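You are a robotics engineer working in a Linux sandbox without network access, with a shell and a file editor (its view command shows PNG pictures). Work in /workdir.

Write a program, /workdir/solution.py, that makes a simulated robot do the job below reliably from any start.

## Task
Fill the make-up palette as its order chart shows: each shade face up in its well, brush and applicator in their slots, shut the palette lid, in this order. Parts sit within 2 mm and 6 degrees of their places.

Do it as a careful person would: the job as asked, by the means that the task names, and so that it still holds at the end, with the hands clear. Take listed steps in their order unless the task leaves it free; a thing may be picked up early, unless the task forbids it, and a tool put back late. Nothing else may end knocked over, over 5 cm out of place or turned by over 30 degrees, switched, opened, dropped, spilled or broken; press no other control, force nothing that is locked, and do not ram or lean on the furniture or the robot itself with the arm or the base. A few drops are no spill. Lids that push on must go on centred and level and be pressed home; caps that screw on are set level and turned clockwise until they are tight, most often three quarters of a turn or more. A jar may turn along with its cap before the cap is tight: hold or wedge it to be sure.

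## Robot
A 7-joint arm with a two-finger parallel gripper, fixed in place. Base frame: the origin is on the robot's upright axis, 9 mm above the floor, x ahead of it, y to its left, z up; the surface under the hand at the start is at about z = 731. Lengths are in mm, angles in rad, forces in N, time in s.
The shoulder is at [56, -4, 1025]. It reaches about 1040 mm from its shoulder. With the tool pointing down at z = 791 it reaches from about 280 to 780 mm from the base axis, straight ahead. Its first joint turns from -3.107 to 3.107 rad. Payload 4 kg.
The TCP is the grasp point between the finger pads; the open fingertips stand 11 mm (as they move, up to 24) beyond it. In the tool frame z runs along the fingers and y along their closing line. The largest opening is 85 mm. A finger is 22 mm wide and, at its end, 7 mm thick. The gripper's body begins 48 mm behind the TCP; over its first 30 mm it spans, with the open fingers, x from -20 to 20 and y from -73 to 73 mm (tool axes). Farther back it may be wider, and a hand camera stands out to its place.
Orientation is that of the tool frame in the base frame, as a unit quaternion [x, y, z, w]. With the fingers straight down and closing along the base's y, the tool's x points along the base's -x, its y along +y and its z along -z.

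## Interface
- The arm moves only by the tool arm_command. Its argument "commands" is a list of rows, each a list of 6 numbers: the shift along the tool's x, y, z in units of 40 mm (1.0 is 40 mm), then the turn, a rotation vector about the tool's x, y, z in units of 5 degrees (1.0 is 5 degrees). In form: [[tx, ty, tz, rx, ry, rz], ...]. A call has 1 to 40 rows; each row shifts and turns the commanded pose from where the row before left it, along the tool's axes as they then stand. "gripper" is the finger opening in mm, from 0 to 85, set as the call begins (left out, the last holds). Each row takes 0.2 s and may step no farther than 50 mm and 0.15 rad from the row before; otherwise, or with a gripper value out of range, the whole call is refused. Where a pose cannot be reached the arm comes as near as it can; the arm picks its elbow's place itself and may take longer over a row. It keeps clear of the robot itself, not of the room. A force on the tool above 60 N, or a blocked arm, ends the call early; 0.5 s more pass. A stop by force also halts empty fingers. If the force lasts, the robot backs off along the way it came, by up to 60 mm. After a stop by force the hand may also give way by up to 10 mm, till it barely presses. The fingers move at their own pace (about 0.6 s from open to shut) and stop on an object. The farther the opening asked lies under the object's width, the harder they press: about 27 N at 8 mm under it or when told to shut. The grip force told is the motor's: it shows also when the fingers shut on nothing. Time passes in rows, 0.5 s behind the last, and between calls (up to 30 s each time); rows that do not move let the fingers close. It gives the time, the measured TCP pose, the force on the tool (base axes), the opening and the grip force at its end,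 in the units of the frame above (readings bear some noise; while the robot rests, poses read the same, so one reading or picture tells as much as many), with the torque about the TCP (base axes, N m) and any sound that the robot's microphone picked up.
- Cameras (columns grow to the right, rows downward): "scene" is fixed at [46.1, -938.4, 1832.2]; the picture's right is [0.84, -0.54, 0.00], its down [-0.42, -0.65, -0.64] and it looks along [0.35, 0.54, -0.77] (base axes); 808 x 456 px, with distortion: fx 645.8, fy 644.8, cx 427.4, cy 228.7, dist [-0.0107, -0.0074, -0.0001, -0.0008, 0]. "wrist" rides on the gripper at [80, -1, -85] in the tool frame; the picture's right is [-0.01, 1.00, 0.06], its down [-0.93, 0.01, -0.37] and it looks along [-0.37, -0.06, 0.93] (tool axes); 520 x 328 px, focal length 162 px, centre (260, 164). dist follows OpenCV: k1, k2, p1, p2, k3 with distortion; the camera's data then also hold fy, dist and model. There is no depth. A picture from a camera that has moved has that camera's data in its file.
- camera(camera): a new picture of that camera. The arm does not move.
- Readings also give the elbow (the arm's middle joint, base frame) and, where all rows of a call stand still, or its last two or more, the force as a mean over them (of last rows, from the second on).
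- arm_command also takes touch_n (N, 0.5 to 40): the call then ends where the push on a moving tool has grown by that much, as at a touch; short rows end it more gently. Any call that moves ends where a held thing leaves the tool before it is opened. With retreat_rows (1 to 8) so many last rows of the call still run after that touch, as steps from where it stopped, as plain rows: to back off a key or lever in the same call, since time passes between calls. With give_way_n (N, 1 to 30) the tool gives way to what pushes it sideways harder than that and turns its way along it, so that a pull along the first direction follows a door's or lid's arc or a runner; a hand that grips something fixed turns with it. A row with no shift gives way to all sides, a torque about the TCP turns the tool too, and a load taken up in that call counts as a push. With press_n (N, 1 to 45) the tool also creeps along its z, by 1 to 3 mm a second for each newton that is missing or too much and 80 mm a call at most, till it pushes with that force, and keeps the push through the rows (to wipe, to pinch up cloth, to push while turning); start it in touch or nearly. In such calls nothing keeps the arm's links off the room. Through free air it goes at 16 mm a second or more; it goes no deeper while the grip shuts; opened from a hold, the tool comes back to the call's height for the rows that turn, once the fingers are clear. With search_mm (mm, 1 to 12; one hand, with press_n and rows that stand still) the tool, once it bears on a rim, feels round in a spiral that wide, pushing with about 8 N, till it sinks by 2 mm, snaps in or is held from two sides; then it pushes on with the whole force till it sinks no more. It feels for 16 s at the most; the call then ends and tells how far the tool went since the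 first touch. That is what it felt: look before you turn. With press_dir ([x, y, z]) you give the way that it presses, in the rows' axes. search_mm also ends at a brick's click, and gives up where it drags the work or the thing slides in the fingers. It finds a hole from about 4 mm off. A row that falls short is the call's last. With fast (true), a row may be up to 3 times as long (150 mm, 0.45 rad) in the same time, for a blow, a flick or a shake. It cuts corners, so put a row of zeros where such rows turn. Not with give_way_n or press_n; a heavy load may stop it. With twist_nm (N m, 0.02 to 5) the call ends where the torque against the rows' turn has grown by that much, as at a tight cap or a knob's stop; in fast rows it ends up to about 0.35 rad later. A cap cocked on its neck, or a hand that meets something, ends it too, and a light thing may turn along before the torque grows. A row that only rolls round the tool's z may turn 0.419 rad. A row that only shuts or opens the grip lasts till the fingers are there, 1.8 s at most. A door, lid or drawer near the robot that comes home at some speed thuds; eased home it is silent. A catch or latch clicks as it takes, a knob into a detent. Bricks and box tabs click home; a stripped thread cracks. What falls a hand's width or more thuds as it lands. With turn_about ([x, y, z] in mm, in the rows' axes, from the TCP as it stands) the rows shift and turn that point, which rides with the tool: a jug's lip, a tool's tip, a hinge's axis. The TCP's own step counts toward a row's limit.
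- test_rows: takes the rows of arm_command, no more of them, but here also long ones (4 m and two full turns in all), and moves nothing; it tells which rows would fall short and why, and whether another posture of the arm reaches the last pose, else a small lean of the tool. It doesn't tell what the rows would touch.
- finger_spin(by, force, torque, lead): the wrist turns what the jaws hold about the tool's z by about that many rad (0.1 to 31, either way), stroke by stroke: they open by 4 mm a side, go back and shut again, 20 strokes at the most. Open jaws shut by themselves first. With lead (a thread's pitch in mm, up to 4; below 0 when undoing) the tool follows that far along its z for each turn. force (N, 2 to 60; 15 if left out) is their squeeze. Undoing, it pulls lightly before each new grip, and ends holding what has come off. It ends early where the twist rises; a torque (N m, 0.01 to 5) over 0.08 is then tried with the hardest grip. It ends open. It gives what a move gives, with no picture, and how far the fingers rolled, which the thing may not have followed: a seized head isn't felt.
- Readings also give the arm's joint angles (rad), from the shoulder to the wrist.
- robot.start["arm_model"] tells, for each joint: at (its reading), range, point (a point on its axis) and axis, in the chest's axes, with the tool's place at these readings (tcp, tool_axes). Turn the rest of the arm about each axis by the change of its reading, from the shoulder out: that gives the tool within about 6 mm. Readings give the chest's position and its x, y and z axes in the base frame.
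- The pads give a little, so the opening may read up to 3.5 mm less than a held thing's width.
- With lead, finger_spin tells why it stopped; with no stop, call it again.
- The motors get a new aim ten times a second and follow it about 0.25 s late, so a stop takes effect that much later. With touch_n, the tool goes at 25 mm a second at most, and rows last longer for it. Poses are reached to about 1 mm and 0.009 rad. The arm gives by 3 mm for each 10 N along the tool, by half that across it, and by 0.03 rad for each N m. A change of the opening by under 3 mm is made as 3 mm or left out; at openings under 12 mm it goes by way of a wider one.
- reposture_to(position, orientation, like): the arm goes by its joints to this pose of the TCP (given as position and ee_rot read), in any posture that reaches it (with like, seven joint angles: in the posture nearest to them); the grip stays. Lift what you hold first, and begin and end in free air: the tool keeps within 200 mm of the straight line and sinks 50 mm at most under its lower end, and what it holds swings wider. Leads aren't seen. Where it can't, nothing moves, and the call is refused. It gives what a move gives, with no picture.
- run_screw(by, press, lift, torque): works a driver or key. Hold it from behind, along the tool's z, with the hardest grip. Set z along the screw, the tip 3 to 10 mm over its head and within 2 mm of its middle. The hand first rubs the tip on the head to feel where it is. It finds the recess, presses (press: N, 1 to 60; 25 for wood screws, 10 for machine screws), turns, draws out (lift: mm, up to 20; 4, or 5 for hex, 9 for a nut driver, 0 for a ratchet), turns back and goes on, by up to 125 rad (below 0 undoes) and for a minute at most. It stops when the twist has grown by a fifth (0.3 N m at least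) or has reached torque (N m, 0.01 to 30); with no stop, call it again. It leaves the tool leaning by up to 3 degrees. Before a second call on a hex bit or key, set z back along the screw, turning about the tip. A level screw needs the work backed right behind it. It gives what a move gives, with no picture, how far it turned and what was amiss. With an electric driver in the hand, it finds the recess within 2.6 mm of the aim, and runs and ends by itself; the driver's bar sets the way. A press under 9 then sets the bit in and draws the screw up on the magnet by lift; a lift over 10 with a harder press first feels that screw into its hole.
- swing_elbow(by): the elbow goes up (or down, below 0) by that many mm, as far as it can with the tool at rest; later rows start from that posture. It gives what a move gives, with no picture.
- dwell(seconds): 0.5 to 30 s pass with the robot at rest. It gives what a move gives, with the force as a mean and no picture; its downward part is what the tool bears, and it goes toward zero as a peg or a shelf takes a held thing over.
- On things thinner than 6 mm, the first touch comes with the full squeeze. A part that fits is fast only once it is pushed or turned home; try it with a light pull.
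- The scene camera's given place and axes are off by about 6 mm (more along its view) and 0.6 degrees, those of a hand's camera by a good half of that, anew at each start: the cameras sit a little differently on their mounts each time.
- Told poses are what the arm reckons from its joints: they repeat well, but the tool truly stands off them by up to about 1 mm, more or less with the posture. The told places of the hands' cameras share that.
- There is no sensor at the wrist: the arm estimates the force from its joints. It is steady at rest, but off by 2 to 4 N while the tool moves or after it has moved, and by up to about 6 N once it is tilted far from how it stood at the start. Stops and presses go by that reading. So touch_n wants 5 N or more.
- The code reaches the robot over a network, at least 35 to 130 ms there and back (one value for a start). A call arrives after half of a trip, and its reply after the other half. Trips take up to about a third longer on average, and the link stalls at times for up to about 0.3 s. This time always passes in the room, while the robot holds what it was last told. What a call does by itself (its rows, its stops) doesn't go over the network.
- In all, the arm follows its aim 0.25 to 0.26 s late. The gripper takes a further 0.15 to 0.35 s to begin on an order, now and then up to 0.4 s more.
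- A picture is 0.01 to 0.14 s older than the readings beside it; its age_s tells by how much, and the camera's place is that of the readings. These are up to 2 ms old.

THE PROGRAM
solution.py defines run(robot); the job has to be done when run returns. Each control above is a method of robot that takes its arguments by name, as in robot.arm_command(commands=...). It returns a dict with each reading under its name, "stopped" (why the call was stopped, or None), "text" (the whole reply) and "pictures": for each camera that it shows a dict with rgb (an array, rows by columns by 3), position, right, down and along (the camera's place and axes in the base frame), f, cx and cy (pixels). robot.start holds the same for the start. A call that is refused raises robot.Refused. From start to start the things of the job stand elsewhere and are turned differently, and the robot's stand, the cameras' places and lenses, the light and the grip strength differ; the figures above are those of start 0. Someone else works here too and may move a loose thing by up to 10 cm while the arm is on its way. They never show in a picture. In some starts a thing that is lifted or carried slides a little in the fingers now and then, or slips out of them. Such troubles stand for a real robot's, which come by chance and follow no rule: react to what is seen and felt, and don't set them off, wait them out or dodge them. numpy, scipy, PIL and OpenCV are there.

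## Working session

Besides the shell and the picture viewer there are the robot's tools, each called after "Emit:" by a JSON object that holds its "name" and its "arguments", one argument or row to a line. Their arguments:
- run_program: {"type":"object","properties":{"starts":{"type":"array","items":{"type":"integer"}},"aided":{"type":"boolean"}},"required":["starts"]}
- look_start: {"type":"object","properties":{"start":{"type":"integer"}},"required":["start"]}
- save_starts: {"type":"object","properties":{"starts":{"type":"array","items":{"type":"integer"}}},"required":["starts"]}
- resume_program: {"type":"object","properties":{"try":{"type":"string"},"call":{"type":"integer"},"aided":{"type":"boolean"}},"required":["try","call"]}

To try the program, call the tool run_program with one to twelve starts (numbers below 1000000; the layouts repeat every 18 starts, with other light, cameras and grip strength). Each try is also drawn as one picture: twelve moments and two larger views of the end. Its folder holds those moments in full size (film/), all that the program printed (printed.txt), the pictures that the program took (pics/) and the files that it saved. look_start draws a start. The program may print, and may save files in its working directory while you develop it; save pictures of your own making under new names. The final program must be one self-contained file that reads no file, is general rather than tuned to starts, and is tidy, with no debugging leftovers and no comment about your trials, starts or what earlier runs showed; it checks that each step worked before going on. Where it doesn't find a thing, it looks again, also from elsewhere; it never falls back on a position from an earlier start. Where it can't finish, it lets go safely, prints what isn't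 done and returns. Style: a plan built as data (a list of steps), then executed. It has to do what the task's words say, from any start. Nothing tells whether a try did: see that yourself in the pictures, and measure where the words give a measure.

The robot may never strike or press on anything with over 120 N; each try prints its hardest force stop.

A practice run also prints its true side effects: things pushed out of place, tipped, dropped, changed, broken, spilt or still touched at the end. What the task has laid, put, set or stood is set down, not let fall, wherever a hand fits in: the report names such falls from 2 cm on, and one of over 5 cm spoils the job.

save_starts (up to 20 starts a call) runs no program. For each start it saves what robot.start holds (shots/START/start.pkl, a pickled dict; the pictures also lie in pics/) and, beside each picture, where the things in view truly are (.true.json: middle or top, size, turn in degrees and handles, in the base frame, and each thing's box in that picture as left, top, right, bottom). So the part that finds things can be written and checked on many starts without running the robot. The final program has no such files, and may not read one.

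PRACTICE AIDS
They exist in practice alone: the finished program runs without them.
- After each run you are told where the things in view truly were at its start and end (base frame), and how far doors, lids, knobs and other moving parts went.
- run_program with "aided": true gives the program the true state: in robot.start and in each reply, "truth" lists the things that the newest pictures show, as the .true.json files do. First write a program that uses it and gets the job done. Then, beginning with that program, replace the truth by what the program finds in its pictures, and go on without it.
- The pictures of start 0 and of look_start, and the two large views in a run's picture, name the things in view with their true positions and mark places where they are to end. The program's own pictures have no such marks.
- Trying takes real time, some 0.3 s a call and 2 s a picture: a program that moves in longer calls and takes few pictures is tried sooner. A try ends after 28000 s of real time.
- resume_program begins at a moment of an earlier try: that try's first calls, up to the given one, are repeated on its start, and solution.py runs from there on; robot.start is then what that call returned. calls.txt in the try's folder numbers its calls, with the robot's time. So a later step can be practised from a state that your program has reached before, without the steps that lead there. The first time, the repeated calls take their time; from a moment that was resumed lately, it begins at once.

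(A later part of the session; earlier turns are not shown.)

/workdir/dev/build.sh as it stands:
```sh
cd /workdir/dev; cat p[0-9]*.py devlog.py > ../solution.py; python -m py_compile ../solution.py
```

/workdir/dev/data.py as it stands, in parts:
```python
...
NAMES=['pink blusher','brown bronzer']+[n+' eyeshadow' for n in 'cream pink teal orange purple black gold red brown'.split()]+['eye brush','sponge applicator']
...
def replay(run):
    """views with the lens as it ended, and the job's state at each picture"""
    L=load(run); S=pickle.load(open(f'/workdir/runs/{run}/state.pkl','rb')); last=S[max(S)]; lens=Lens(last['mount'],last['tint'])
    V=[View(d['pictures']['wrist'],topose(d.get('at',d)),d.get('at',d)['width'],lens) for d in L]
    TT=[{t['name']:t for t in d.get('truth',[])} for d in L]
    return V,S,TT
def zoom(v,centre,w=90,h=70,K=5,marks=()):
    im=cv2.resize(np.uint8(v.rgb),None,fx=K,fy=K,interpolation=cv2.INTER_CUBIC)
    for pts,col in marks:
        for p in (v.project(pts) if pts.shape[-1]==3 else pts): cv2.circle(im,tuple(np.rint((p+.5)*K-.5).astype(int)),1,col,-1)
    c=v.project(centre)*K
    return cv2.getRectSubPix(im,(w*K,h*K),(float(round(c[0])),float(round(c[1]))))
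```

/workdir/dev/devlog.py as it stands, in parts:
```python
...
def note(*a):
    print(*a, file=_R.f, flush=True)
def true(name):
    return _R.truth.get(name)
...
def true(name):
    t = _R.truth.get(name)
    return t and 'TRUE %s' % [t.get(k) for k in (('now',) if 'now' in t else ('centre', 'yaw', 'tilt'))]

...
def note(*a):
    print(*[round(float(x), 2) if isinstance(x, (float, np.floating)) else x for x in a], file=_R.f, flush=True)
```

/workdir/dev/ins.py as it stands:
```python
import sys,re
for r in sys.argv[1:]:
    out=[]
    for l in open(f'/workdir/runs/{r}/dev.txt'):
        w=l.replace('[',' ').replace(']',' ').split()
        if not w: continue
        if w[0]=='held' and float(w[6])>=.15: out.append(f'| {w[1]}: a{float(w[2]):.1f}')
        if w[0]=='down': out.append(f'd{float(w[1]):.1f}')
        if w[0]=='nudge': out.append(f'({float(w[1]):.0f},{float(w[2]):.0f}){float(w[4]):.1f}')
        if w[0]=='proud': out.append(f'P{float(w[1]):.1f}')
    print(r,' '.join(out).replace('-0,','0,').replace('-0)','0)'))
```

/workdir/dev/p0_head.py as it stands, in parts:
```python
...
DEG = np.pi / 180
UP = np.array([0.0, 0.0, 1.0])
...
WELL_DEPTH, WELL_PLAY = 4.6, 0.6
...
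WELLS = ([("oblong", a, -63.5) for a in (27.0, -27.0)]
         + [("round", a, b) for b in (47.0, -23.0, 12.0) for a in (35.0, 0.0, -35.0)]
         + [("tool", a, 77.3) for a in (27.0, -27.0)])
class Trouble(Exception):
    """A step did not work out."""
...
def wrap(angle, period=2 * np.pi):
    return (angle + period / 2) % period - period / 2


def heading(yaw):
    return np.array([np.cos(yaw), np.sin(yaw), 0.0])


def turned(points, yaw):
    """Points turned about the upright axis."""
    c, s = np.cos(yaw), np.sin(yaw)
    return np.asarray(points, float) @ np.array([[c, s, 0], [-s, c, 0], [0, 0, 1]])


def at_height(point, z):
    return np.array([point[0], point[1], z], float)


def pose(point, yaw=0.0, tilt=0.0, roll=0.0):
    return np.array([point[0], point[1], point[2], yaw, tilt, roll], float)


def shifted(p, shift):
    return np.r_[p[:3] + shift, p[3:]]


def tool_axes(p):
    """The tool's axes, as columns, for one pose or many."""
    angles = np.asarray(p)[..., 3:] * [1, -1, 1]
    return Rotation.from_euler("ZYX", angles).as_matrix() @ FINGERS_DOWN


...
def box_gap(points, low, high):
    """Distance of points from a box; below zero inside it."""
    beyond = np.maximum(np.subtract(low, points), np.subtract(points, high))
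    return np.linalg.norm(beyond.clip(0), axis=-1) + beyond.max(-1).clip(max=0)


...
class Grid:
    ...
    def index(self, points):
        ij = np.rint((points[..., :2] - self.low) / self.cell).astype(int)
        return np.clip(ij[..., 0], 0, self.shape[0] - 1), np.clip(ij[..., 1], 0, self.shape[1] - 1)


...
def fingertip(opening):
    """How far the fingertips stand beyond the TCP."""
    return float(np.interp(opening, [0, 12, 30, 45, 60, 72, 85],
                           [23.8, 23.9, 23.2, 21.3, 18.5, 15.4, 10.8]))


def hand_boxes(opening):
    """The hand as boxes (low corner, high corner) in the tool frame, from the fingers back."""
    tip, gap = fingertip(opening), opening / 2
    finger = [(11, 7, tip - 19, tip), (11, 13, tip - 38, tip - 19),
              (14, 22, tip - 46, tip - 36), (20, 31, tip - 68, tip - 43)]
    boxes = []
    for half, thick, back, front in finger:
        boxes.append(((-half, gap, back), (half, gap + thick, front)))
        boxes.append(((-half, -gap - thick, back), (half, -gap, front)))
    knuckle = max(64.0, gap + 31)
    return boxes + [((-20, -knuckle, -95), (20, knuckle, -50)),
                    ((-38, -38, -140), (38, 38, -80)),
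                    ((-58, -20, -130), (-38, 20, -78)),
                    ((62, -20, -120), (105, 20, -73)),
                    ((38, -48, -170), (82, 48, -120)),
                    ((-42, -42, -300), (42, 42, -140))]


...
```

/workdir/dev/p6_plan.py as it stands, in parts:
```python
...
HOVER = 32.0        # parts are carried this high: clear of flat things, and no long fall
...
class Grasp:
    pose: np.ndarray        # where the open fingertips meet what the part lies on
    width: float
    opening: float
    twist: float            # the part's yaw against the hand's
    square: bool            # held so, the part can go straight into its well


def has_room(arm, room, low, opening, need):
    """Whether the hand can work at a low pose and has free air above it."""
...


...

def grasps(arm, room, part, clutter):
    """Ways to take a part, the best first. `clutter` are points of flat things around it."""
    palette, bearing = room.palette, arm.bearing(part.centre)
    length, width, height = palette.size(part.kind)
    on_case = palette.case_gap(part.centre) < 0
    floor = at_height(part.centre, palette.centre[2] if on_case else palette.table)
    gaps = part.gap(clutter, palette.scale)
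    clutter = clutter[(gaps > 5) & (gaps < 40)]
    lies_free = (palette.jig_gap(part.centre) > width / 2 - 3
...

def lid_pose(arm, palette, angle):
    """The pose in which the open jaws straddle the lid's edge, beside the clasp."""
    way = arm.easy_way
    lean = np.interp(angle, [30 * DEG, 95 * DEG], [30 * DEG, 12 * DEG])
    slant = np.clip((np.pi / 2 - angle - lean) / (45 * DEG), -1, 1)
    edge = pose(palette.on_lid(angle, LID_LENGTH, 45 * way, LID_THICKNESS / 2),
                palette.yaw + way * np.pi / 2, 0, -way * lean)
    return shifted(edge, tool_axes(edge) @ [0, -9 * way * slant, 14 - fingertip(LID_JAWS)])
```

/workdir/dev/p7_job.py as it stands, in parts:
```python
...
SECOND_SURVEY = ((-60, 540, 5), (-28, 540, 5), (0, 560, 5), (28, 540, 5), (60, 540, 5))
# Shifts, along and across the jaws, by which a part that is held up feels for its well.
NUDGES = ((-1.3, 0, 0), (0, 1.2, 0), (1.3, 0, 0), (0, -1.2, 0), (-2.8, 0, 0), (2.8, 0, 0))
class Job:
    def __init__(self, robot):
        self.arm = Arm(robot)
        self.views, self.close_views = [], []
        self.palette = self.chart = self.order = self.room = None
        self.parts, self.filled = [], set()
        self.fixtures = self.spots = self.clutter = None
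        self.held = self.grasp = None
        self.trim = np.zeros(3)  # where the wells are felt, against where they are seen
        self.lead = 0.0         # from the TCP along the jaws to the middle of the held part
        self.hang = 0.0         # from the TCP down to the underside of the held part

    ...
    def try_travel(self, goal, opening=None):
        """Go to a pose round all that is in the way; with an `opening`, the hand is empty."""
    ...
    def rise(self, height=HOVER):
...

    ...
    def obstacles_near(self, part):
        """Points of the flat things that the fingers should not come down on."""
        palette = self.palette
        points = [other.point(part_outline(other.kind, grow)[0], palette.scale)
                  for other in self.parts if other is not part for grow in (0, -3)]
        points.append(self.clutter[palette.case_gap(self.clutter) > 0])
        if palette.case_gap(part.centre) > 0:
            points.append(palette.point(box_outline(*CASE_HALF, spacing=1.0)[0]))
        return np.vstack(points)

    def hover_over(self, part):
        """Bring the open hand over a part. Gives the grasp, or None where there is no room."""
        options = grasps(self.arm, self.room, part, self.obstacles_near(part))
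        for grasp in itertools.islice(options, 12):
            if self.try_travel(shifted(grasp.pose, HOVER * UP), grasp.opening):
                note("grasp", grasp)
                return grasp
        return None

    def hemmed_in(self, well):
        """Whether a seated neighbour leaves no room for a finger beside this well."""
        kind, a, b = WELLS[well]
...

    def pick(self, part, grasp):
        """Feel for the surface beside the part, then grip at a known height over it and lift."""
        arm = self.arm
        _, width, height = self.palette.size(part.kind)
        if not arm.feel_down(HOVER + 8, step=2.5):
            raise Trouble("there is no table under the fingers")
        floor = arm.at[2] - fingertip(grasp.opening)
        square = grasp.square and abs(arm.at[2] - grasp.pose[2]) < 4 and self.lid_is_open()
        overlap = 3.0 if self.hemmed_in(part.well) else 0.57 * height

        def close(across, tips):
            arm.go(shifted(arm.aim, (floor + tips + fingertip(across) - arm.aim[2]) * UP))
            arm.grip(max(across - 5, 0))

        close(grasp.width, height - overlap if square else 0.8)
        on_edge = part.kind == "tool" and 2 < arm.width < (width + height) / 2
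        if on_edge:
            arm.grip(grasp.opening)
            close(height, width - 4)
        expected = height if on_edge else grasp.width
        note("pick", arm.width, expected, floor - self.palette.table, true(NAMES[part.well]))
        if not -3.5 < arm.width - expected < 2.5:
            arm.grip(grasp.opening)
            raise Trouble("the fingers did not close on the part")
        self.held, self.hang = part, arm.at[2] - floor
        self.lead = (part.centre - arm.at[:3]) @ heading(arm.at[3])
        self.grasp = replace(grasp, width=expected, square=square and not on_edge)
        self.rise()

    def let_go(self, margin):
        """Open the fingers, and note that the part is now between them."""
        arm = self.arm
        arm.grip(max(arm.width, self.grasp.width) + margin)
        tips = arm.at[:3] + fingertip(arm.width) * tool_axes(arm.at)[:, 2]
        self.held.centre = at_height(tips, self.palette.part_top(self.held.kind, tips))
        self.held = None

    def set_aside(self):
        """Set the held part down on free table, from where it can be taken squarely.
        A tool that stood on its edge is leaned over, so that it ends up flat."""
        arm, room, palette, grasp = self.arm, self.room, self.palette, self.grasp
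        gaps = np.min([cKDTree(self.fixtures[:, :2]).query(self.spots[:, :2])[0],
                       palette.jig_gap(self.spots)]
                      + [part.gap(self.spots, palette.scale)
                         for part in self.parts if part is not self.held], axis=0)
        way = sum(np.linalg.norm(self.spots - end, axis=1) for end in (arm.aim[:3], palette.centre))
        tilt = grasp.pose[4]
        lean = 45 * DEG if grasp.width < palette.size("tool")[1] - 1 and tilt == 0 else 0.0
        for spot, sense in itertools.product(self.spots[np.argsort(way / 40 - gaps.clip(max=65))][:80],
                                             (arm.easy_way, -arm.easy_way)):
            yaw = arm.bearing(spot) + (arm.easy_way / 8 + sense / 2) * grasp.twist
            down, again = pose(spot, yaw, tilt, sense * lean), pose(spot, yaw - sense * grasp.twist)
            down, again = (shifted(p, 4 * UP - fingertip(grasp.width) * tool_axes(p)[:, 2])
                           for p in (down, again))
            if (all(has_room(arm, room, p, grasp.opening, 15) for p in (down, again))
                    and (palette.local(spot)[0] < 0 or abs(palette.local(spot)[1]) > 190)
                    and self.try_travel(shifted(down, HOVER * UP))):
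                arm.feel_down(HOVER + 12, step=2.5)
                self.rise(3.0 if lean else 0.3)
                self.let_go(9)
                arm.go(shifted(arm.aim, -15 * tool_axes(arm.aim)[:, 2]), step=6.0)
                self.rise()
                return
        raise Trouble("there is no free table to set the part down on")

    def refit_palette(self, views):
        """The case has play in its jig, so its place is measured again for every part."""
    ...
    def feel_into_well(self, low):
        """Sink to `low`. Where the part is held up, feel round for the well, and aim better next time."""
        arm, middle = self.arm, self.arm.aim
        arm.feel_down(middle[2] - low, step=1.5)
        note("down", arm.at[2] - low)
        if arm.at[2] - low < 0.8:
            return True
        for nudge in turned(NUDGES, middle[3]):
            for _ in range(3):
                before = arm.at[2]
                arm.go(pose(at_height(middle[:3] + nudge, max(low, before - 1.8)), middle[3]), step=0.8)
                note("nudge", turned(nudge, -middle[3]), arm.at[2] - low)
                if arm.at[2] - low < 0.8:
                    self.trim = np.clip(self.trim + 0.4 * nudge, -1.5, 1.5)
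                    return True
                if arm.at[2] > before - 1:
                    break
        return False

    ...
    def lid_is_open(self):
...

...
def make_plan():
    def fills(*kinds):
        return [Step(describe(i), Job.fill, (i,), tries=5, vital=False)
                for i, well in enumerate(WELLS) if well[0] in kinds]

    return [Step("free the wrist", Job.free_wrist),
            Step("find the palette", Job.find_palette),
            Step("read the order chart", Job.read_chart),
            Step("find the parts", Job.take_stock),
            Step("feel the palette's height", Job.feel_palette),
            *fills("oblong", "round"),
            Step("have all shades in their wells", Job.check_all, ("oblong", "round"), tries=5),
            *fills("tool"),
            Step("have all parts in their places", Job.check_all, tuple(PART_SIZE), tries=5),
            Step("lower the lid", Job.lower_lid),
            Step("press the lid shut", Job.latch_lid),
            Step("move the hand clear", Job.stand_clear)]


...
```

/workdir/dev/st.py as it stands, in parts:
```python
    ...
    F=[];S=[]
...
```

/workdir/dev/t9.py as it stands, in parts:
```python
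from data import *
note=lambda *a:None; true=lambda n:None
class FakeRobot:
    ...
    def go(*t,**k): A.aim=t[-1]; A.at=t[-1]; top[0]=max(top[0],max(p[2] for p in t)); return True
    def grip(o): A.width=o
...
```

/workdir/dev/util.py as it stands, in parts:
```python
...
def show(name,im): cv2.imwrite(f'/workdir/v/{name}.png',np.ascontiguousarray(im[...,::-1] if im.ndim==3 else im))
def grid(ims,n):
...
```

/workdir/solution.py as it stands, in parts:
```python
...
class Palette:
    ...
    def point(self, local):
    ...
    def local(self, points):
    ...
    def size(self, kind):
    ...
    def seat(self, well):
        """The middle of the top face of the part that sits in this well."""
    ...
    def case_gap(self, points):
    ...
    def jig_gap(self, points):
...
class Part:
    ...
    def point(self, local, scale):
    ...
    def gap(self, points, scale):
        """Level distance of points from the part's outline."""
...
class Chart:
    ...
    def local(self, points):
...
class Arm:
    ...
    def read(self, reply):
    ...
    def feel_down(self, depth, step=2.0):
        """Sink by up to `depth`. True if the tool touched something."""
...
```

```bash
cd /workdir/runs; awk '/STEP fill the hinge-side tool/{f=1} f' 017_start8/dev.txt | grep '^fitted\|^grasp\|^pick\|TROUBLE\|STEP\|force on the tool [^c]\|60 N\|passed' | head -58 | cut -c1-130 | sed 's/P(tool//; s/ p[-0-9.]* b[-0-9.]*)//'; echo; awk '/STEP fill the front tool/{f=1} f' 017_start13/dev.txt | grep '^fitted\|^grasp\|^pick\|picture' | head -8 | cut -c1-130
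```

```text
STEP fill the hinge-side tool slot
fitted  [ 551.8 -249.6  746.1] y351.1 w11 d7.2 0.52 TRUE [[549.0, -248.0, 745.0], -87.0, 90]
grasp G([ 533.  -246.6  763.1] [-9.  0.  0.] w10.7 o26 tw0 False)
pick 6.4 6.44 0.42 TRUE [[548.0, -249.0, 745.0], 85.0, 91]
fitted  [ 579.5 -183.7  746.1] y340.5 w11 d5.1 0.66 TRUE [[576.0, -182.0, 745.0], -110.0, 90]
grasp G([ 576.6 -182.7  763.1] [-20.   0.   0.] w10.7 o26 tw0 True)
pick 6.4 6.44 0.32 TRUE [[576.0, -183.0, 745.0], -148.0, 90]
fitted  [ 558.5 -177.5  746.1] y340.4 w11 d5.8 0.48 TRUE [[560.0, -178.0, 745.0], -110.0, 90]
grasp G([ 555.7 -176.5  763.1] [-20.   0.   0.] w10.7 o26 tw0 True)
pick 6.4 6.44 0.32 TRUE [[559.0, -178.0, 745.0], 71.0, 90]
fitted  [ 567.6 -180.6  746.1] y339.2 w11 d4.7 0.61 TRUE [[564.0, -179.0, 745.0], -111.0, 90]
grasp G([ 564.8 -179.5  763.1] [-21.   0.   0.] w10.7 o26 tw0 True)
pick 6.4 6.44 0.12 TRUE [[564.0, -179.0, 745.0], 62.0, 90]
fitted  [ 563.6 -177.7  746.1] y340.5 w11 d5.4 0.59 TRUE [[561.0, -177.0, 745.0], -109.0, 90]
grasp G([ 560.8 -176.7  763.1] [-20.   0.   0.] w10.7 o26 tw0 True)
pick 6.4 6.44 0.62 TRUE [[561.0, -176.0, 745.0], 67.0, 91]
TROUBLE the part cannot be taken squarely
fitted  [ 563.9 -178.8  746.1] y340.0 w11 d5.0 0.58 TRUE [[561.0, -177.0, 745.0], -110.0, 90]
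grasp G([ 561.1 -177.7  763.1] [-20.   0.   0.] w10.7 o26 tw0 True)
pick 6.4 6.44 0.42 TRUE [[561.0, -177.0, 745.0], 70.0, 91]
fitted  [ 563.7 -179.1  746.1] y340.4 w11 d4.5 0.58 TRUE [[560.0, -178.0, 745.0], -110.0, 90]
grasp G([ 560.8 -178.1  763.1] [-20.   0.   0.] w10.7 o26 tw0 True)
pick 6.4 6.44 0.52 TRUE [[560.0, -178.0, 745.0], 59.0, 90]
fitted  [ 563.5 -178.5  746.1] y340.5 w11 d6.0 0.59 TRUE [[560.0, -177.0, 745.0], -110.0, 90]
grasp G([ 560.6 -177.5  763.1] [-20.   0.   0.] w10.7 o26 tw0 True)
pick 6.4 6.44 0.52 TRUE [[561.0, -177.0, 745.0], 165.0, 90]
TROUBLE stopped in row 4: the held thing left the tool; the commanded pose is now the measured one
fitted  [ 582.  -118.8  746.1] y-3.6 w11 d8.2 0.83 TRUE [[581.0, -119.0, 743.0], -93.0, 0]
grasp G([ 579.  -118.6  763.1] [-4.  0.  0.] w10.7 o26 tw0 False)
pick 0.0 6.44 10.32 TRUE [[581.0, -119.0, 743.0], -93.0, 0]
TROUBLE the fingers did not close on the part
fitted  [ 582.  -119.1  746.1] y-2.9 w11 d6.9 0.75 TRUE [[581.0, -119.0, 743.0], -93.0, 0]
grasp G([ 579.  -118.9  763.1] [-3.  0.  0.] w10.7 o26 tw0 False)
pick 0.0 6.44 10.32 TRUE [[581.0, -119.0, 743.0], -93.0, 0]
TROUBLE the fingers did not close on the part
fitted  [ 582.3 -118.9  746.1] y356.0 w11 d7.6 0.84 TRUE [[581.0, -119.0, 743.0], -93.0, 0]
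grasp G([ 579.3 -118.7  763.1] [-4.  0.  0.] w10.7 o26 tw0 False)
pick 0.0 6.44 10.42 TRUE [[581.0, -119.0, 743.0], -93.0, 0]
TROUBLE the fingers did not close on the part
STEP fill the front tool slot
fitted  [ 588.7 -363.1  746.2] y14.2 w12 d10.2 0.92 TRUE [[588.0, -364.0, 743.0], -76.0, 0]
grasp G([ 604.2 -359.2  764.9] [ 14. -12.   0.] w10.7 o26 tw0 False)
pick 10.8 10.73 2.32 TRUE [[588.0, -364.0, 743.0], -75.0, 0]
fitted  [ 589.9 -196.6  746.2] y339.7 w12 d8.2 0.92 TRUE [[589.0, -196.0, 743.0], -110.0, 0]
grasp G([ 587.1 -195.6  763.1] [-20.   0.   0.] w10.7 o26 tw0 True)
pick 10.8 10.73 0.52 TRUE [[589.0, -196.0, 743.0], -110.0, 0]
TROUBLE stopped in row 13: the held thing left the tool; the commanded pose is now the measured one
fitted  [558.9  82.1 762.3] y355.5 w12 d7.6 0.95 TRUE [[558.0, 82.0, 759.0], -94.0, 0]
grasp G([555.9  82.3 779.2] [-4.  0.  0.] w10.7 o26 tw0 False)
pick 0.0 6.44 20.12 TRUE [[559.0, 83.0, 759.0], -94.0, 0]
TROUBLE the fingers did not close on the part
fitted  [558.9  82.4 762.3] y355.5 w12 d7.2 0.97 TRUE [[559.0, 83.0, 759.0], -94.0, 0]
grasp G([555.9  82.6 779.2] [-4.  0.  0.] w10.7 o26 tw0 False)
   #585 arm_ 1 {'gripper': 5.7} t 833.3 [556.4, 82.3, 788.4] w 10.0 F [-0.7, -1.6, 6.1] q7 -0.9 in row 1: the force on the tool pa
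pick 0.0 6.44 20.12 TRUE [[557.0, 93.0, 759.0], 176.0, 90]
TROUBLE the fingers did not close on the part
fitted  [562.   93.4 757.3] y-5.0 w12 d7.4 0.7 TRUE [[557.0, 93.0, 759.0], 176.0, 90]
grasp G([559.   93.6 779.4] [-5.  0.  0.] w10.7 o20 tw0 False)

   #444 picture 80
fitted P(tool [ 636.3 -195.5  738.7] y9.3 w12 d8.5 p-0.5 b0.1) 1.0 TRUE [[636.0, -196.0, 736.0], -81.0, 0]
grasp G([ 633.3 -196.   756.4] [9. 0. 0.] w9.9 o19 tw0 True)
pick 0.0 5.92 4.38 TRUE [[634.0, -186.0, 736.0], -81.0, 0]
   #461 picture 81
fitted P(tool [ 634.2 -185.6  738.7] y9.5 w12 d10.9 p-0.3 b0.0) 1.0 TRUE [[634.0, -186.0, 736.0], -81.0, 0]
grasp G([ 615.4 -188.8  756.2] [9. 0. 0.] w9.9 o25 tw0 False)
pick 0.0 5.92 10.61 TRUE [[634.0, -186.0, 736.0], -81.0, 0]
```

```bash
cd /workdir/dev; cat > pic.py <<'E'
from data import *
# pic.py run:n[:well] ...  zoomed crops round a part
ims=[]; cache={}
for a in sys.argv[1:]:
    run,n,w=a.split(':'); n=int(n)
    if run not in cache: cache[run]=replay(run)
    V,S,TT=cache[run]
    if ',' in w: c=np.r_[[float(x) for x in w.split(',')],S[n]['palette'][0][2]-8]
    else: c=np.array(next(T[NAMES[int(w)]]['centre'] for T in TT[n::-1] if NAMES[int(w)] in T))
    ims.append(zoom(V[n],c,100,90,3))
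show('a',grid(ims,min(4,len(ims))))
E
awk '/STEP fill the hinge-side tool/{f=1} f' ../runs/017_start8/dev.txt | grep -B2 '^fitted' | grep picture | sed -n '9p;14p;16p;20p'; awk '/STEP fill the front tool/{f=1} f' ../runs/017_start8/dev.txt | grep '^pick' | sed -n '5,8p';  awk '/STEP fill the front tool/{f=1} f' ../runs/017_start18/dev.txt | grep '^pick\|^grasp'; awk '/STEP fill the hinge-side tool/{f=1} f' ../runs/017_start13/dev.txt | grep '^pick\|^grasp\|picture' | head -6; awk '/STEP fill the front tool/{f=1} f' ../runs/017_start12/dev.txt | grep '^pick\|^grasp\|picture\|^locate' | head -8; python ins.py 017_start12 017_start2; python st.py 017_start{8,12,13,2,18}
```

```text
   #481 picture 70
   #563 picture 75
   #596 picture 77
   #686 picture 81
pick 6.4 6.44 16.49 TRUE [[557.0, 94.0, 759.0], -157.0, 87]
pick 6.4 6.44 0.32 TRUE [[555.0, 206.0, 745.0], -71.0, 89]
pick 6.4 6.44 0.52 TRUE [[559.0, 205.0, 745.0], -75.0, 89]
pick 6.4 6.44 0.52 TRUE [[563.0, 205.0, 745.0], -70.0, 89]
grasp G([ 487.4 -514.2  754.8] [-3.  0.  0.] w10.6 o26 tw0 False)
pick 6.5 6.36 0.93 TRUE [[506.0, -515.0, 737.0], -99.0, 89]
grasp G([ 459.2 -424.2  754.8] [-48.   0.   0.] w10.6 o26 tw0 True)
pick 10.5 10.6 0.83 TRUE [[460.0, -426.0, 735.0], -137.0, 0]
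   #401 picture 75
grasp G([ 664.4 -100.4  758.3] [47. 16.  0.] w9.9 o25 tw0 False)
pick 10.5 9.87 2.71 TRUE [[658.0, -109.0, 743.0], -46.0, 18]
   #418 picture 76
grasp G([618.9 -20.6 756.2] [-2.  0.  0.] w9.9 o25 tw0 True)
pick 10.0 9.87 0.31 TRUE [[621.0, -21.0, 736.0], -91.0, 0]
   #449 picture 73
locate 12 None
   #451 picture 74
   #453 picture 75
   #455 picture 76
   #459 picture 77
locate 12 None
   #461 picture 78
017_start12 | 0: a1.0 d0.2 | 1: a0.4 d0.8 | 2: a0.9 d0.1 | 3: a0.6 d0.1 | 4: a-0.1 d-0.1 | 5: a-2.0 d5.8 (-1,0)4.6 (-1,0)4.0 (0,1)2.9 (0,1)2.7 (1,0)2.6 (0,-1)2.4 (-3,0)2.5 (3,0)2.1 | 5: a-1.8 d5.2 (-1,0)3.5 (-1,0)2.2 (-1,0)2.2 (0,1)2.1 (1,0)2.1 (0,-1)2.1 (-3,0)2.2 (3,0)2.1 | 5: a1.0 d-0.0 | 6: a0.2 d1.9 (-1,0)1.8 (0,1)1.0 (1,0)1.1 (0,-1)1.0 (-3,0)1.2 (3,0)0.6 | 7: a-0.7 | 8: a0.2 d0.1 | 9: a-0.0 d0.3 | 10: a0.3 d0.6 P0.2 | 11: a-0.6 d0.8 (-1,0)0.0 P0.1 | 12: a-1.1 d1.8 (-1,0)0.5 P-0.1 P0.1 P0.1 P-0.0 P-0.0 P0.2 P0.2 P0.3
017_start2 | 0: a0.7 d-0.1 | 1: a0.5 d0.6 | 2: a1.2 d-0.2 | 3: a0.8 d0.0 | 5: a0.9 d-0.1 | 6: a0.4 d1.5 (-1,0)-0.2 | 7: a-0.1 d0.2 | 8: a1.0 d0.2 | 9: a0.9 d0.9 (-1,0)1.6 (0,1)1.6 (1,0)0.5 | 10: a0.8 d0.8 | 11: a0.3 d-0.2 P0.2 | 12: a-0.2 d0.0 P-0.1 P-0.1 P0.2
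017_start8 fit mean [1.6 0. ] sd [1.6 1. ] max [ 5.  3. 89.] agree 0.2 w 12.0 doubt 10.2
    pans mean [-0.3 -0.2  1. ] max [1.2 0.9 2.2 0.7 1.6 2. ] proud 2.48 agree 0.84 w 1.0 unlike 4.65 w 2.0
    tools mean [-1.6 -1.2 -0. ] max [2.2 1.9 0.1 0.4 0.  0. ] proud -0.01 agree 0.55 w 12.0 unlike 13.64 w 11.0
017_start12 fit mean [ 0.9 -0.2] sd [0.5 0.4] max [2.2 0.8 2.5] agree 0.84 w 7.0 doubt 13.0
    pans mean [ 0.3 -0.1 -0.3] max [ 1.7  0.9  3.6  1.2  8.2 15.4] proud 2.12 agree 0.58 w 7.0 unlike 3.3 w 8.0
    tools mean [ 0.5  0.6 -0. ] max [1.3 1.2 0.1 0.7 0.1 0. ] proud 0.03 agree 0.59 w 12.0 unlike 4.44 w 11.0
017_start13 fit mean [0.4 0.2] sd [0.5 0.3] max [2.2 0.7 6.4] agree 0.97 w 11.0 doubt 10.9
    pans mean [-0.1 -0.2  0.2] max [1.  0.9 1.2 0.4 2.6 2.2] proud 1.61 agree 0.89 w 5.0 unlike 4.88 w 2.0
    tools mean [-0.4  0.5 -0. ] max [2.2 1.9 0.1 0.6 0.1 0. ] proud -0.01 agree 0.61 w 12.0 unlike 13.37 w 12.0
017_start2 fit mean [0.1 0. ] sd [0.4 0.3] max [0.9 0.6 0.5] agree 0.98 w 12.0 doubt 14.9
    pans mean [-0.2 -0.2  1. ] max [0.9 0.8 1.9 0.3 2.1 2.1] proud 2.15 agree 0.87 w 1.0 unlike 3.87 w 2.0
    tools mean [-0.2  1.2  0. ] max [1.  2.2 0.1 0.1 0.1 0. ] proud 0.12 agree 0.7 w 11.0 unlike 4.59 w 11.0
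017_start18 fit mean [1.2 0.3] sd [0.5 0.7] max [1.9 1.5 0.7] agree 0.89 w 12.0 doubt 14.0
    pans mean [ 0.1 -0.2 -0.3] max [0.7 1.4 1.4 0.6 1.8 2.7] proud 1.14 agree 0.78 w 0.0 unlike 3.63 w 3.0
    tools mean [ 0.2  1.  -0.1] max [1.1 1.7 0.1 2.8 0.1 0. ] proud 0.01 agree 0.53 w 11.0 unlike 6.9 w 11.0
```

```bash
cd /workdir/dev; python pic.py 017_start8:70:11 017_start8:75:12 017_start8:77:12 017_start13:80:12 017_start13:81:12 017_start13:75:11 017_start12:77:12 017_start12:78:12; awk '/STEP fill the front tool/{f=1} f' ../runs/017_start12/dev.txt | grep '^pick\|^grasp\|picture\|^locate' | sed -n '8,22p' | tr '\n' ';' | sed 's/   #[0-9]* picture/p/g'; echo; grep "w12 d" ../runs/017_start12/dev.txt | head -3;  grep "^seat 7\|^seat 10\|^proud\|^seat 11\|STEP have" ../runs/017_start12/dev.txt | cut -c1-120; grep -h "^fitted.* d1[3-9]" ../runs/017_start{2,18,12}/dev.txt
```

```text
p 78;p 79;locate 12 P(tool [ 573.7 -132.8  740.8] y0.0 w12 d10.2 p0.0 b0.0);grasp G([ 587.2 -133.3  759.3] [-5.  8.  0.] w10.4 o25 tw0 False);pick 10.4 10.39 1.91 TRUE [[574.0, -132.0, 747.0], -96.0, 23];p 80;locate 12 P(tool [585.3  -0.9 740.8] y0.0 w12 d13.0 p0.0 b0.0);grasp G([582.5  -0.1 758. ] [0. 0. 0.] w10.4 o25 tw0 True);pick 10.4 10.39 0.41 TRUE [[584.0, 0.0, 738.0], -90.0, 0];p 81;p 82;p 83;p 84;p 85;p 86;
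P(tool [ 586.9 -117.1  739.3] y300.0 w12 d16.9 p0.0 b0.0) 
P(tool [ 832.2 -503.2  739.3] y40.0 w12 d20.7 p0.0 b0.0)
locate 12 P(tool [ 573.7 -132.8  740.8] y0.0 w12 d10.2 p0.0 b0.0)
seat 7 [ 0.66  0.34 -0.05] [-0.01 -0.85 -1.13] 0.31 0.92 0.88 TRUE [[508.0, 174.0, 750.0], -16.0, 0]
seat 10 [ 0.07 -0.24  1.26] [ 0.07 -3.4  -0.41] 2.12 1.0 2.61 TRUE [[507.0, 210.0, 750.0], 45.0, 0]
STEP have all shades in their wells
seat 7 [ 1.72  0.47 -2.28] [ 1.22  7.66 -9.01] 0.69 0.73 0.96 TRUE [[508.0, 174.0, 750.0], -16.0, 0]
proud 0.17
seat 10 [ 0.12 -0.17  1.5 ] [ 0.   -0.77  1.7 ] 1.97 0.98 2.68 TRUE [[507.0, 210.0, 750.0], 45.0, 0]
seat 11 [ 1.3   1.23 -0.04] [ 0.21  0.02 -0.01] -0.02 0.71 4.44 TRUE [[572.0, 279.0, 749.0], -89.0, 0]
proud 0.15
proud -0.05
STEP have all parts in their places
proud 0.07
proud 0.07
proud -0.03
seat 7 [ 0.44  0.25 -3.64] [  0.48  -8.16 -15.39] 0.69 0.58 1.0 TRUE [[508.0, 173.0, 750.0], -16.0, 0]
proud -0.03
seat 10 [ 0.31 -0.22 -1.09] [-0.04  5.86 -0.33] 0.39 0.7 2.65 TRUE [[507.0, 210.0, 750.0], 45.0, 0]
proud 0.17
seat 11 [0.78 1.23 0.02] [ 0.52  0.01 -0.03] 0.03 0.62 2.07 TRUE [[572.0, 279.0, 749.0], -89.0, 0]
proud 0.25
proud 0.35
fitted P(tool [ 528.2 -158.8  749.7] y10.9 w12 d14.9 p-0.2 b0.0) 0.98 TRUE [[528.0, -159.0, 747.0], -79.0, 0]
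fitted P(tool [ 506.4 -515.2  737.8] y-3.0 w12 d14.0 p-0.1 b0.1) 0.89 TRUE [[506.0, -514.0, 737.0], -93.0, 90]
fitted P(tool [585.5  -0.1 740.9] y0.4 w12 d13.0 p-0.2 b0.0) 1.0 TRUE [[584.0, 0.0, 738.0], -90.0, 0]
```

View /workdir/v/a.png

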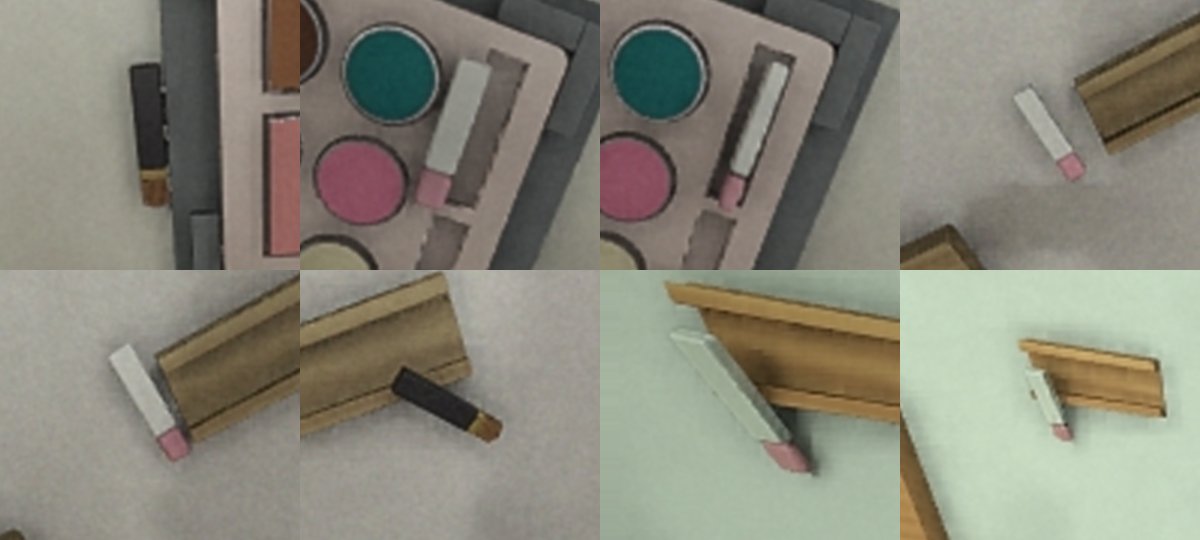

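```bash
cd /workdir/dev && python - <<'E'
s=open('p6_plan.py').read()
a=s.index("def grasps("); b=s.index("def lid_pose(")
s=s[:a]+'''def holds(kind):
    """How the jaws can sit on a part: their yaw against it, and their shift along themselves."""
    if kind == "round":
        return itertools.product(np.arange(24) * 15 * DEG, (0, 7, -7))
    shifts = {"oblong": ((0, 8, -8, 18, -18), (0, 12, -12)),
              "tool": ((-3, 5, -11, 13, -19), (0, 8, -8))}[kind]
    return [(quarter * np.pi / 2, shift if quarter < 2 else -shift)
            for quarter in range(4) for shift in shifts[quarter % 2]]


def grasps(arm, room, part, clutter, missed):
    """Ways to take a part, the best first. `clutter` are points of flat things around it, and
    `missed` the grasps that have not worked."""
    palette, bearing = room.palette, arm.bearing(part.centre)
    length, width, _ = palette.size(part.kind)
    on_case = palette.case_gap(part.centre) < 0
    floor = at_height(part.centre, palette.centre[2] if on_case else palette.table)
    gaps = part.gap(clutter, palette.scale)
    clutter = clutter[(gaps > 5) & (gaps < 40)]
    lies_free = (palette.jig_gap(part.centre) > width / 2 - 3
                 and (part.kind != "tool" or np.sum((gaps > 4) & (gaps < 7)) < 4))
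    options = []
    for (turn, shift), tilt, spare in itertools.product(
            holds(part.kind), np.array([0, 8, 16, 24, 32, -12, -24]) * DEG, (15, 8)):
        middle = bearing + 0.6 * arm.easy_way
        yaw = middle + wrap(part.yaw + turn - middle)
        twist = {"round": 0, "oblong": turn % np.pi, "tool": turn}[part.kind]
        across = length if abs(np.sin(twist)) > 0.5 else width
        tips = pose(floor + (shift + 9 * tilt) * heading(yaw) + 11 * abs(np.sin(tilt)) * UP, yaw, tilt)
        square = lies_free and tilt == 0 and twist == 0 and abs(shift) < length / 5
        grasp = Grasp(behind_tips(tips, across + spare), across, across + spare, wrap(twist), square)
        near = np.abs(turned(clutter - tips[:3], -yaw)[:, :2])
        crowd = np.sum(box_gap(near, (0, 0), (11, grasp.opening / 2 + 7)) < 3)
        tried = sum(np.linalg.norm(other.pose[:3] - grasp.pose[:3]) < 12
                    and abs(wrap(other.pose[3] - yaw, np.pi)) < 0.4 for other in missed)
        cost = (abs(yaw - (bearing + palette.yaw) / 2) + 5 * abs(tilt) + 2 * (not square)
                + abs(shift) / 10 + (spare < 15) + 3 * np.log1p(crowd) + 3 * tried)
        options.append((cost, grasp))
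    queue = [(cost + extra, need, grasp) for cost, grasp in options for need, extra in ((12, 0), (5, 4))]
    for _, need, grasp in sorted(queue, key=lambda entry: entry[0]):
        if has_room(arm, room, grasp.pose, grasp.opening, need):
            yield grasp


'''+s[b:]
s=s.replace("    twist: float            # the part's yaw against the hand's","    twist: float            # the hand's yaw against that of a square hold")
open('p6_plan.py','w').write(s)
s=open('p0_head.py').read()
s=s.replace('''def hand_boxes(opening):''','''def behind_tips(tips, opening):
    """The pose that puts the fingertips at the given one."""
    return shifted(tips, -fingertip(opening) * tool_axes(tips)[:, 2])


def hand_boxes(opening):''')
open('p0_head.py','w').write(s)
s=open('p7_job.py').read()
s=s.replace("options = grasps(self.arm, self.room, part, self.obstacles_near(part))","options = grasps(self.arm, self.room, part, self.obstacles_near(part), self.missed)")
s=s.replace("        self.held = self.grasp = None\n","        self.held, self.grasp, self.missed = None, None, []\n")
a=s.index("    def pick(self, part, grasp):"); b=s.index("    def let_go(")
s=s[:a]+'''    def pick(self, part, grasp):
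        """Feel for the surface beside the part, then grip at a known height over it and lift."""
        arm = self.arm
        _, width, height = self.palette.size(part.kind)
        self.missed.append(grasp)
        if not arm.feel_down(HOVER + 8, step=2.5):
            raise Trouble("there is no table under the fingers")
        floor, raised = arm.at[2] - fingertip(grasp.opening), arm.at[2] - grasp.pose[2] > 2.5
        note("floor", arm.at[2] - grasp.pose[2])
        if raised and len(self.missed) == 1:
            raise Trouble("a finger came down on something beside the part")
        square = grasp.square and not raised and self.lid_is_open()
        overlap = 3.0 if self.hemmed_in(part.well) else 0.57 * height

        def close(across, tips):
            arm.go(shifted(arm.aim, (floor + tips + fingertip(across) - arm.aim[2]) * UP))
            arm.grip(max(across - SQUEEZE, 0))
            return -3.5 < arm.width - across < 2.5

        self.grasp = replace(grasp, square=square)
        caught = close(grasp.width, height - overlap if square else 0.5)
        if part.kind == "tool" and 2 < arm.width < (width + height) / 2:
            self.grasp = replace(grasp, width=height, square=False)
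            arm.grip(grasp.opening)
            caught = close(height, width - 3.5 - WELL_DEPTH * (self.palette.case_gap(part.centre) < 0))
        note("pick", arm.width, self.grasp.width, floor - self.palette.table, true(NAMES[part.well]))
        if not caught:
            arm.grip(grasp.opening)
            raise Trouble("the fingers did not close on the part")
        self.held, self.hang, self.missed = part, arm.at[2] - floor, []
        self.lead = (part.centre - arm.at[:3]) @ heading(arm.at[3])
        self.rise()

'''+s[b:]
a=s.index("        for spot, sense in itertools.product(self.spots"); b=s.index('        raise Trouble("there is no free table')
s=s[:a]+'''        for spot, sense in itertools.product(self.spots[np.argsort(way / 40 - gaps.clip(max=65))][:80],
                                             (arm.easy_way, -arm.easy_way)):
            twist = wrap(grasp.twist - sense) + sense
            yaw = arm.bearing(spot) + twist / 2 + arm.easy_way * abs(twist) / 8
            down, again = (behind_tips(pose(spot + 4 * UP, *angles), grasp.width)
                           for angles in ((yaw, tilt, sense * lean), (yaw - twist,)))
            if (all(has_room(arm, room, p, grasp.opening, 15) for p in (down, again))
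                    and (palette.local(spot)[0] < 0 or abs(palette.local(spot)[1]) > 190)
                    and self.try_travel(shifted(down, HOVER * UP))):
                arm.feel_down(HOVER + 12, step=2.5)
                note("aside", true(NAMES[self.held.well])); well = self.held.well
                self.let_go(3.3 if lean else 9)
                note("aside", true(NAMES[well]))
                arm.go(shifted(arm.aim, -15 * tool_axes(arm.aim)[:, 2]), step=4.0)
                note("aside", true(NAMES[well]))
                self.rise()
                return
'''+s[b:]
s=s.replace("""                  for other in self.parts if other is not part for grow in (0, -3)]""","""                  for other in others for grow in (0, -3)]""")
s=s.replace("""        points = [other.point(part_outline""","""        others = [other for other in self.parts if other is not part and other.well not in self.filled]
        others += [Part(WELLS[i][0], palette.seat(i), palette.yaw) for i in self.filled]
        points = [other.point(part_outline""")
s=s.replace("""        arm.feel_down(middle[2] - low, step=1.5)
""","""        deep_enough = low + max(0.8, 0.45 * (self.palette.centre[2] + self.hang - low))
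        arm.feel_down(middle[2] - low, step=1.5)
""").replace("if arm.at[2] - low < 0.8:","if arm.at[2] < deep_enough:")
s=s.replace("# Shifts, along and across","SQUEEZE = 5.0       # the opening asked for lies so far under a part's width\n# Shifts, along and across")
s=s.replace("tries=5, vital=False","tries=8, vital=False").replace("tries=5)","tries=8)")
open('p7_job.py','w').write(s)
s=open('devlog.py').read()
s+='''
_plan = make_plan
def make_plan():
    p = _plan()
    return p if ONLY is None else p[:5] + [s for w in ONLY for s in p if s.arguments == (w,)]
'''
open('devlog.py','w').write(s)
open('build.sh','w').write('cd /workdir/dev; cat p[0-9]*.py devlog.py > ../solution.py; echo "ONLY = ${1:-None}" >> ../solution.py; python -m py_compile ../solution.py\n')
E
sed -i "s/lambda n:None$/lambda n:None/" t9.py; python t9.py 2>&1 | cut -c1-220; bash build.sh "[11,12]"
```

```text
0 4:y18 t8 c9 | 12:y-87 t0 c32 8
1 3:y44 t16 c14 | 4:y29 t8 c13 | 5:LID y-31 t8 c17 | 6:y29 t24 c124 7
14 0:y-5 t8 c68 | 2:y-5 t16 c49 | 5:LID y55 t0 c19 9
3 0:y35 t16 c19 | 3:y-70 t24 c16 | 7:LID y-40 t-24 c16 9
5 2:LID y13 t0 c13 | 7:LID y13 t0 c14 | 10:y13 t8 c80 8
6 0:y72 t24 c19 | 5:y17 t24 c24 | 8:y17 t8 c66 | 11:y12 t8 c13 6
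15 0:y58 t8 c120 | 2:y13 t8 c175 | 11:y-2 t0 c127 5
16 3:LID y41 t0 c15 7
2 2:y86 t16 c13 | 7:LID y161 t0 c12 8
4 0:y-1 t8 c95 | 1:y9 t8 c78 | 5:y4 t8 c13 5
7 0:LID y-39 t0 c14 | 5:y1 t8 c16 | 8:y16 t16 c71 | 9:LID y1 t8 c13 7
13 1:y66 t16 c118 | 4:y11 t16 c28 | 5:y-4 t8 c39 5
17 0:y25 t16 c21 | 8:y-25 t16 c27 | 9:LID y-55 t0 c20 | 11:y-55 t16 c32 7
12 1:y59 t16 c27 | 4:y29 t8 c162 | 7:y-76 t16 c13 | 12:MISSING 6
8 11:y-6 t0 c129 | 12:y-76 t8 c23 5
9 3:LID y32 t0 c17 | 5:y2 t24 c6 | 10:y-58 t8 c19 8
10 4:y-60 t24 c17 | 9:y15 t8 c138 6
11 0:y-58 t32 c12 | 6:y-13 t8 c20 | 11:y-68 t0 c130 6
```

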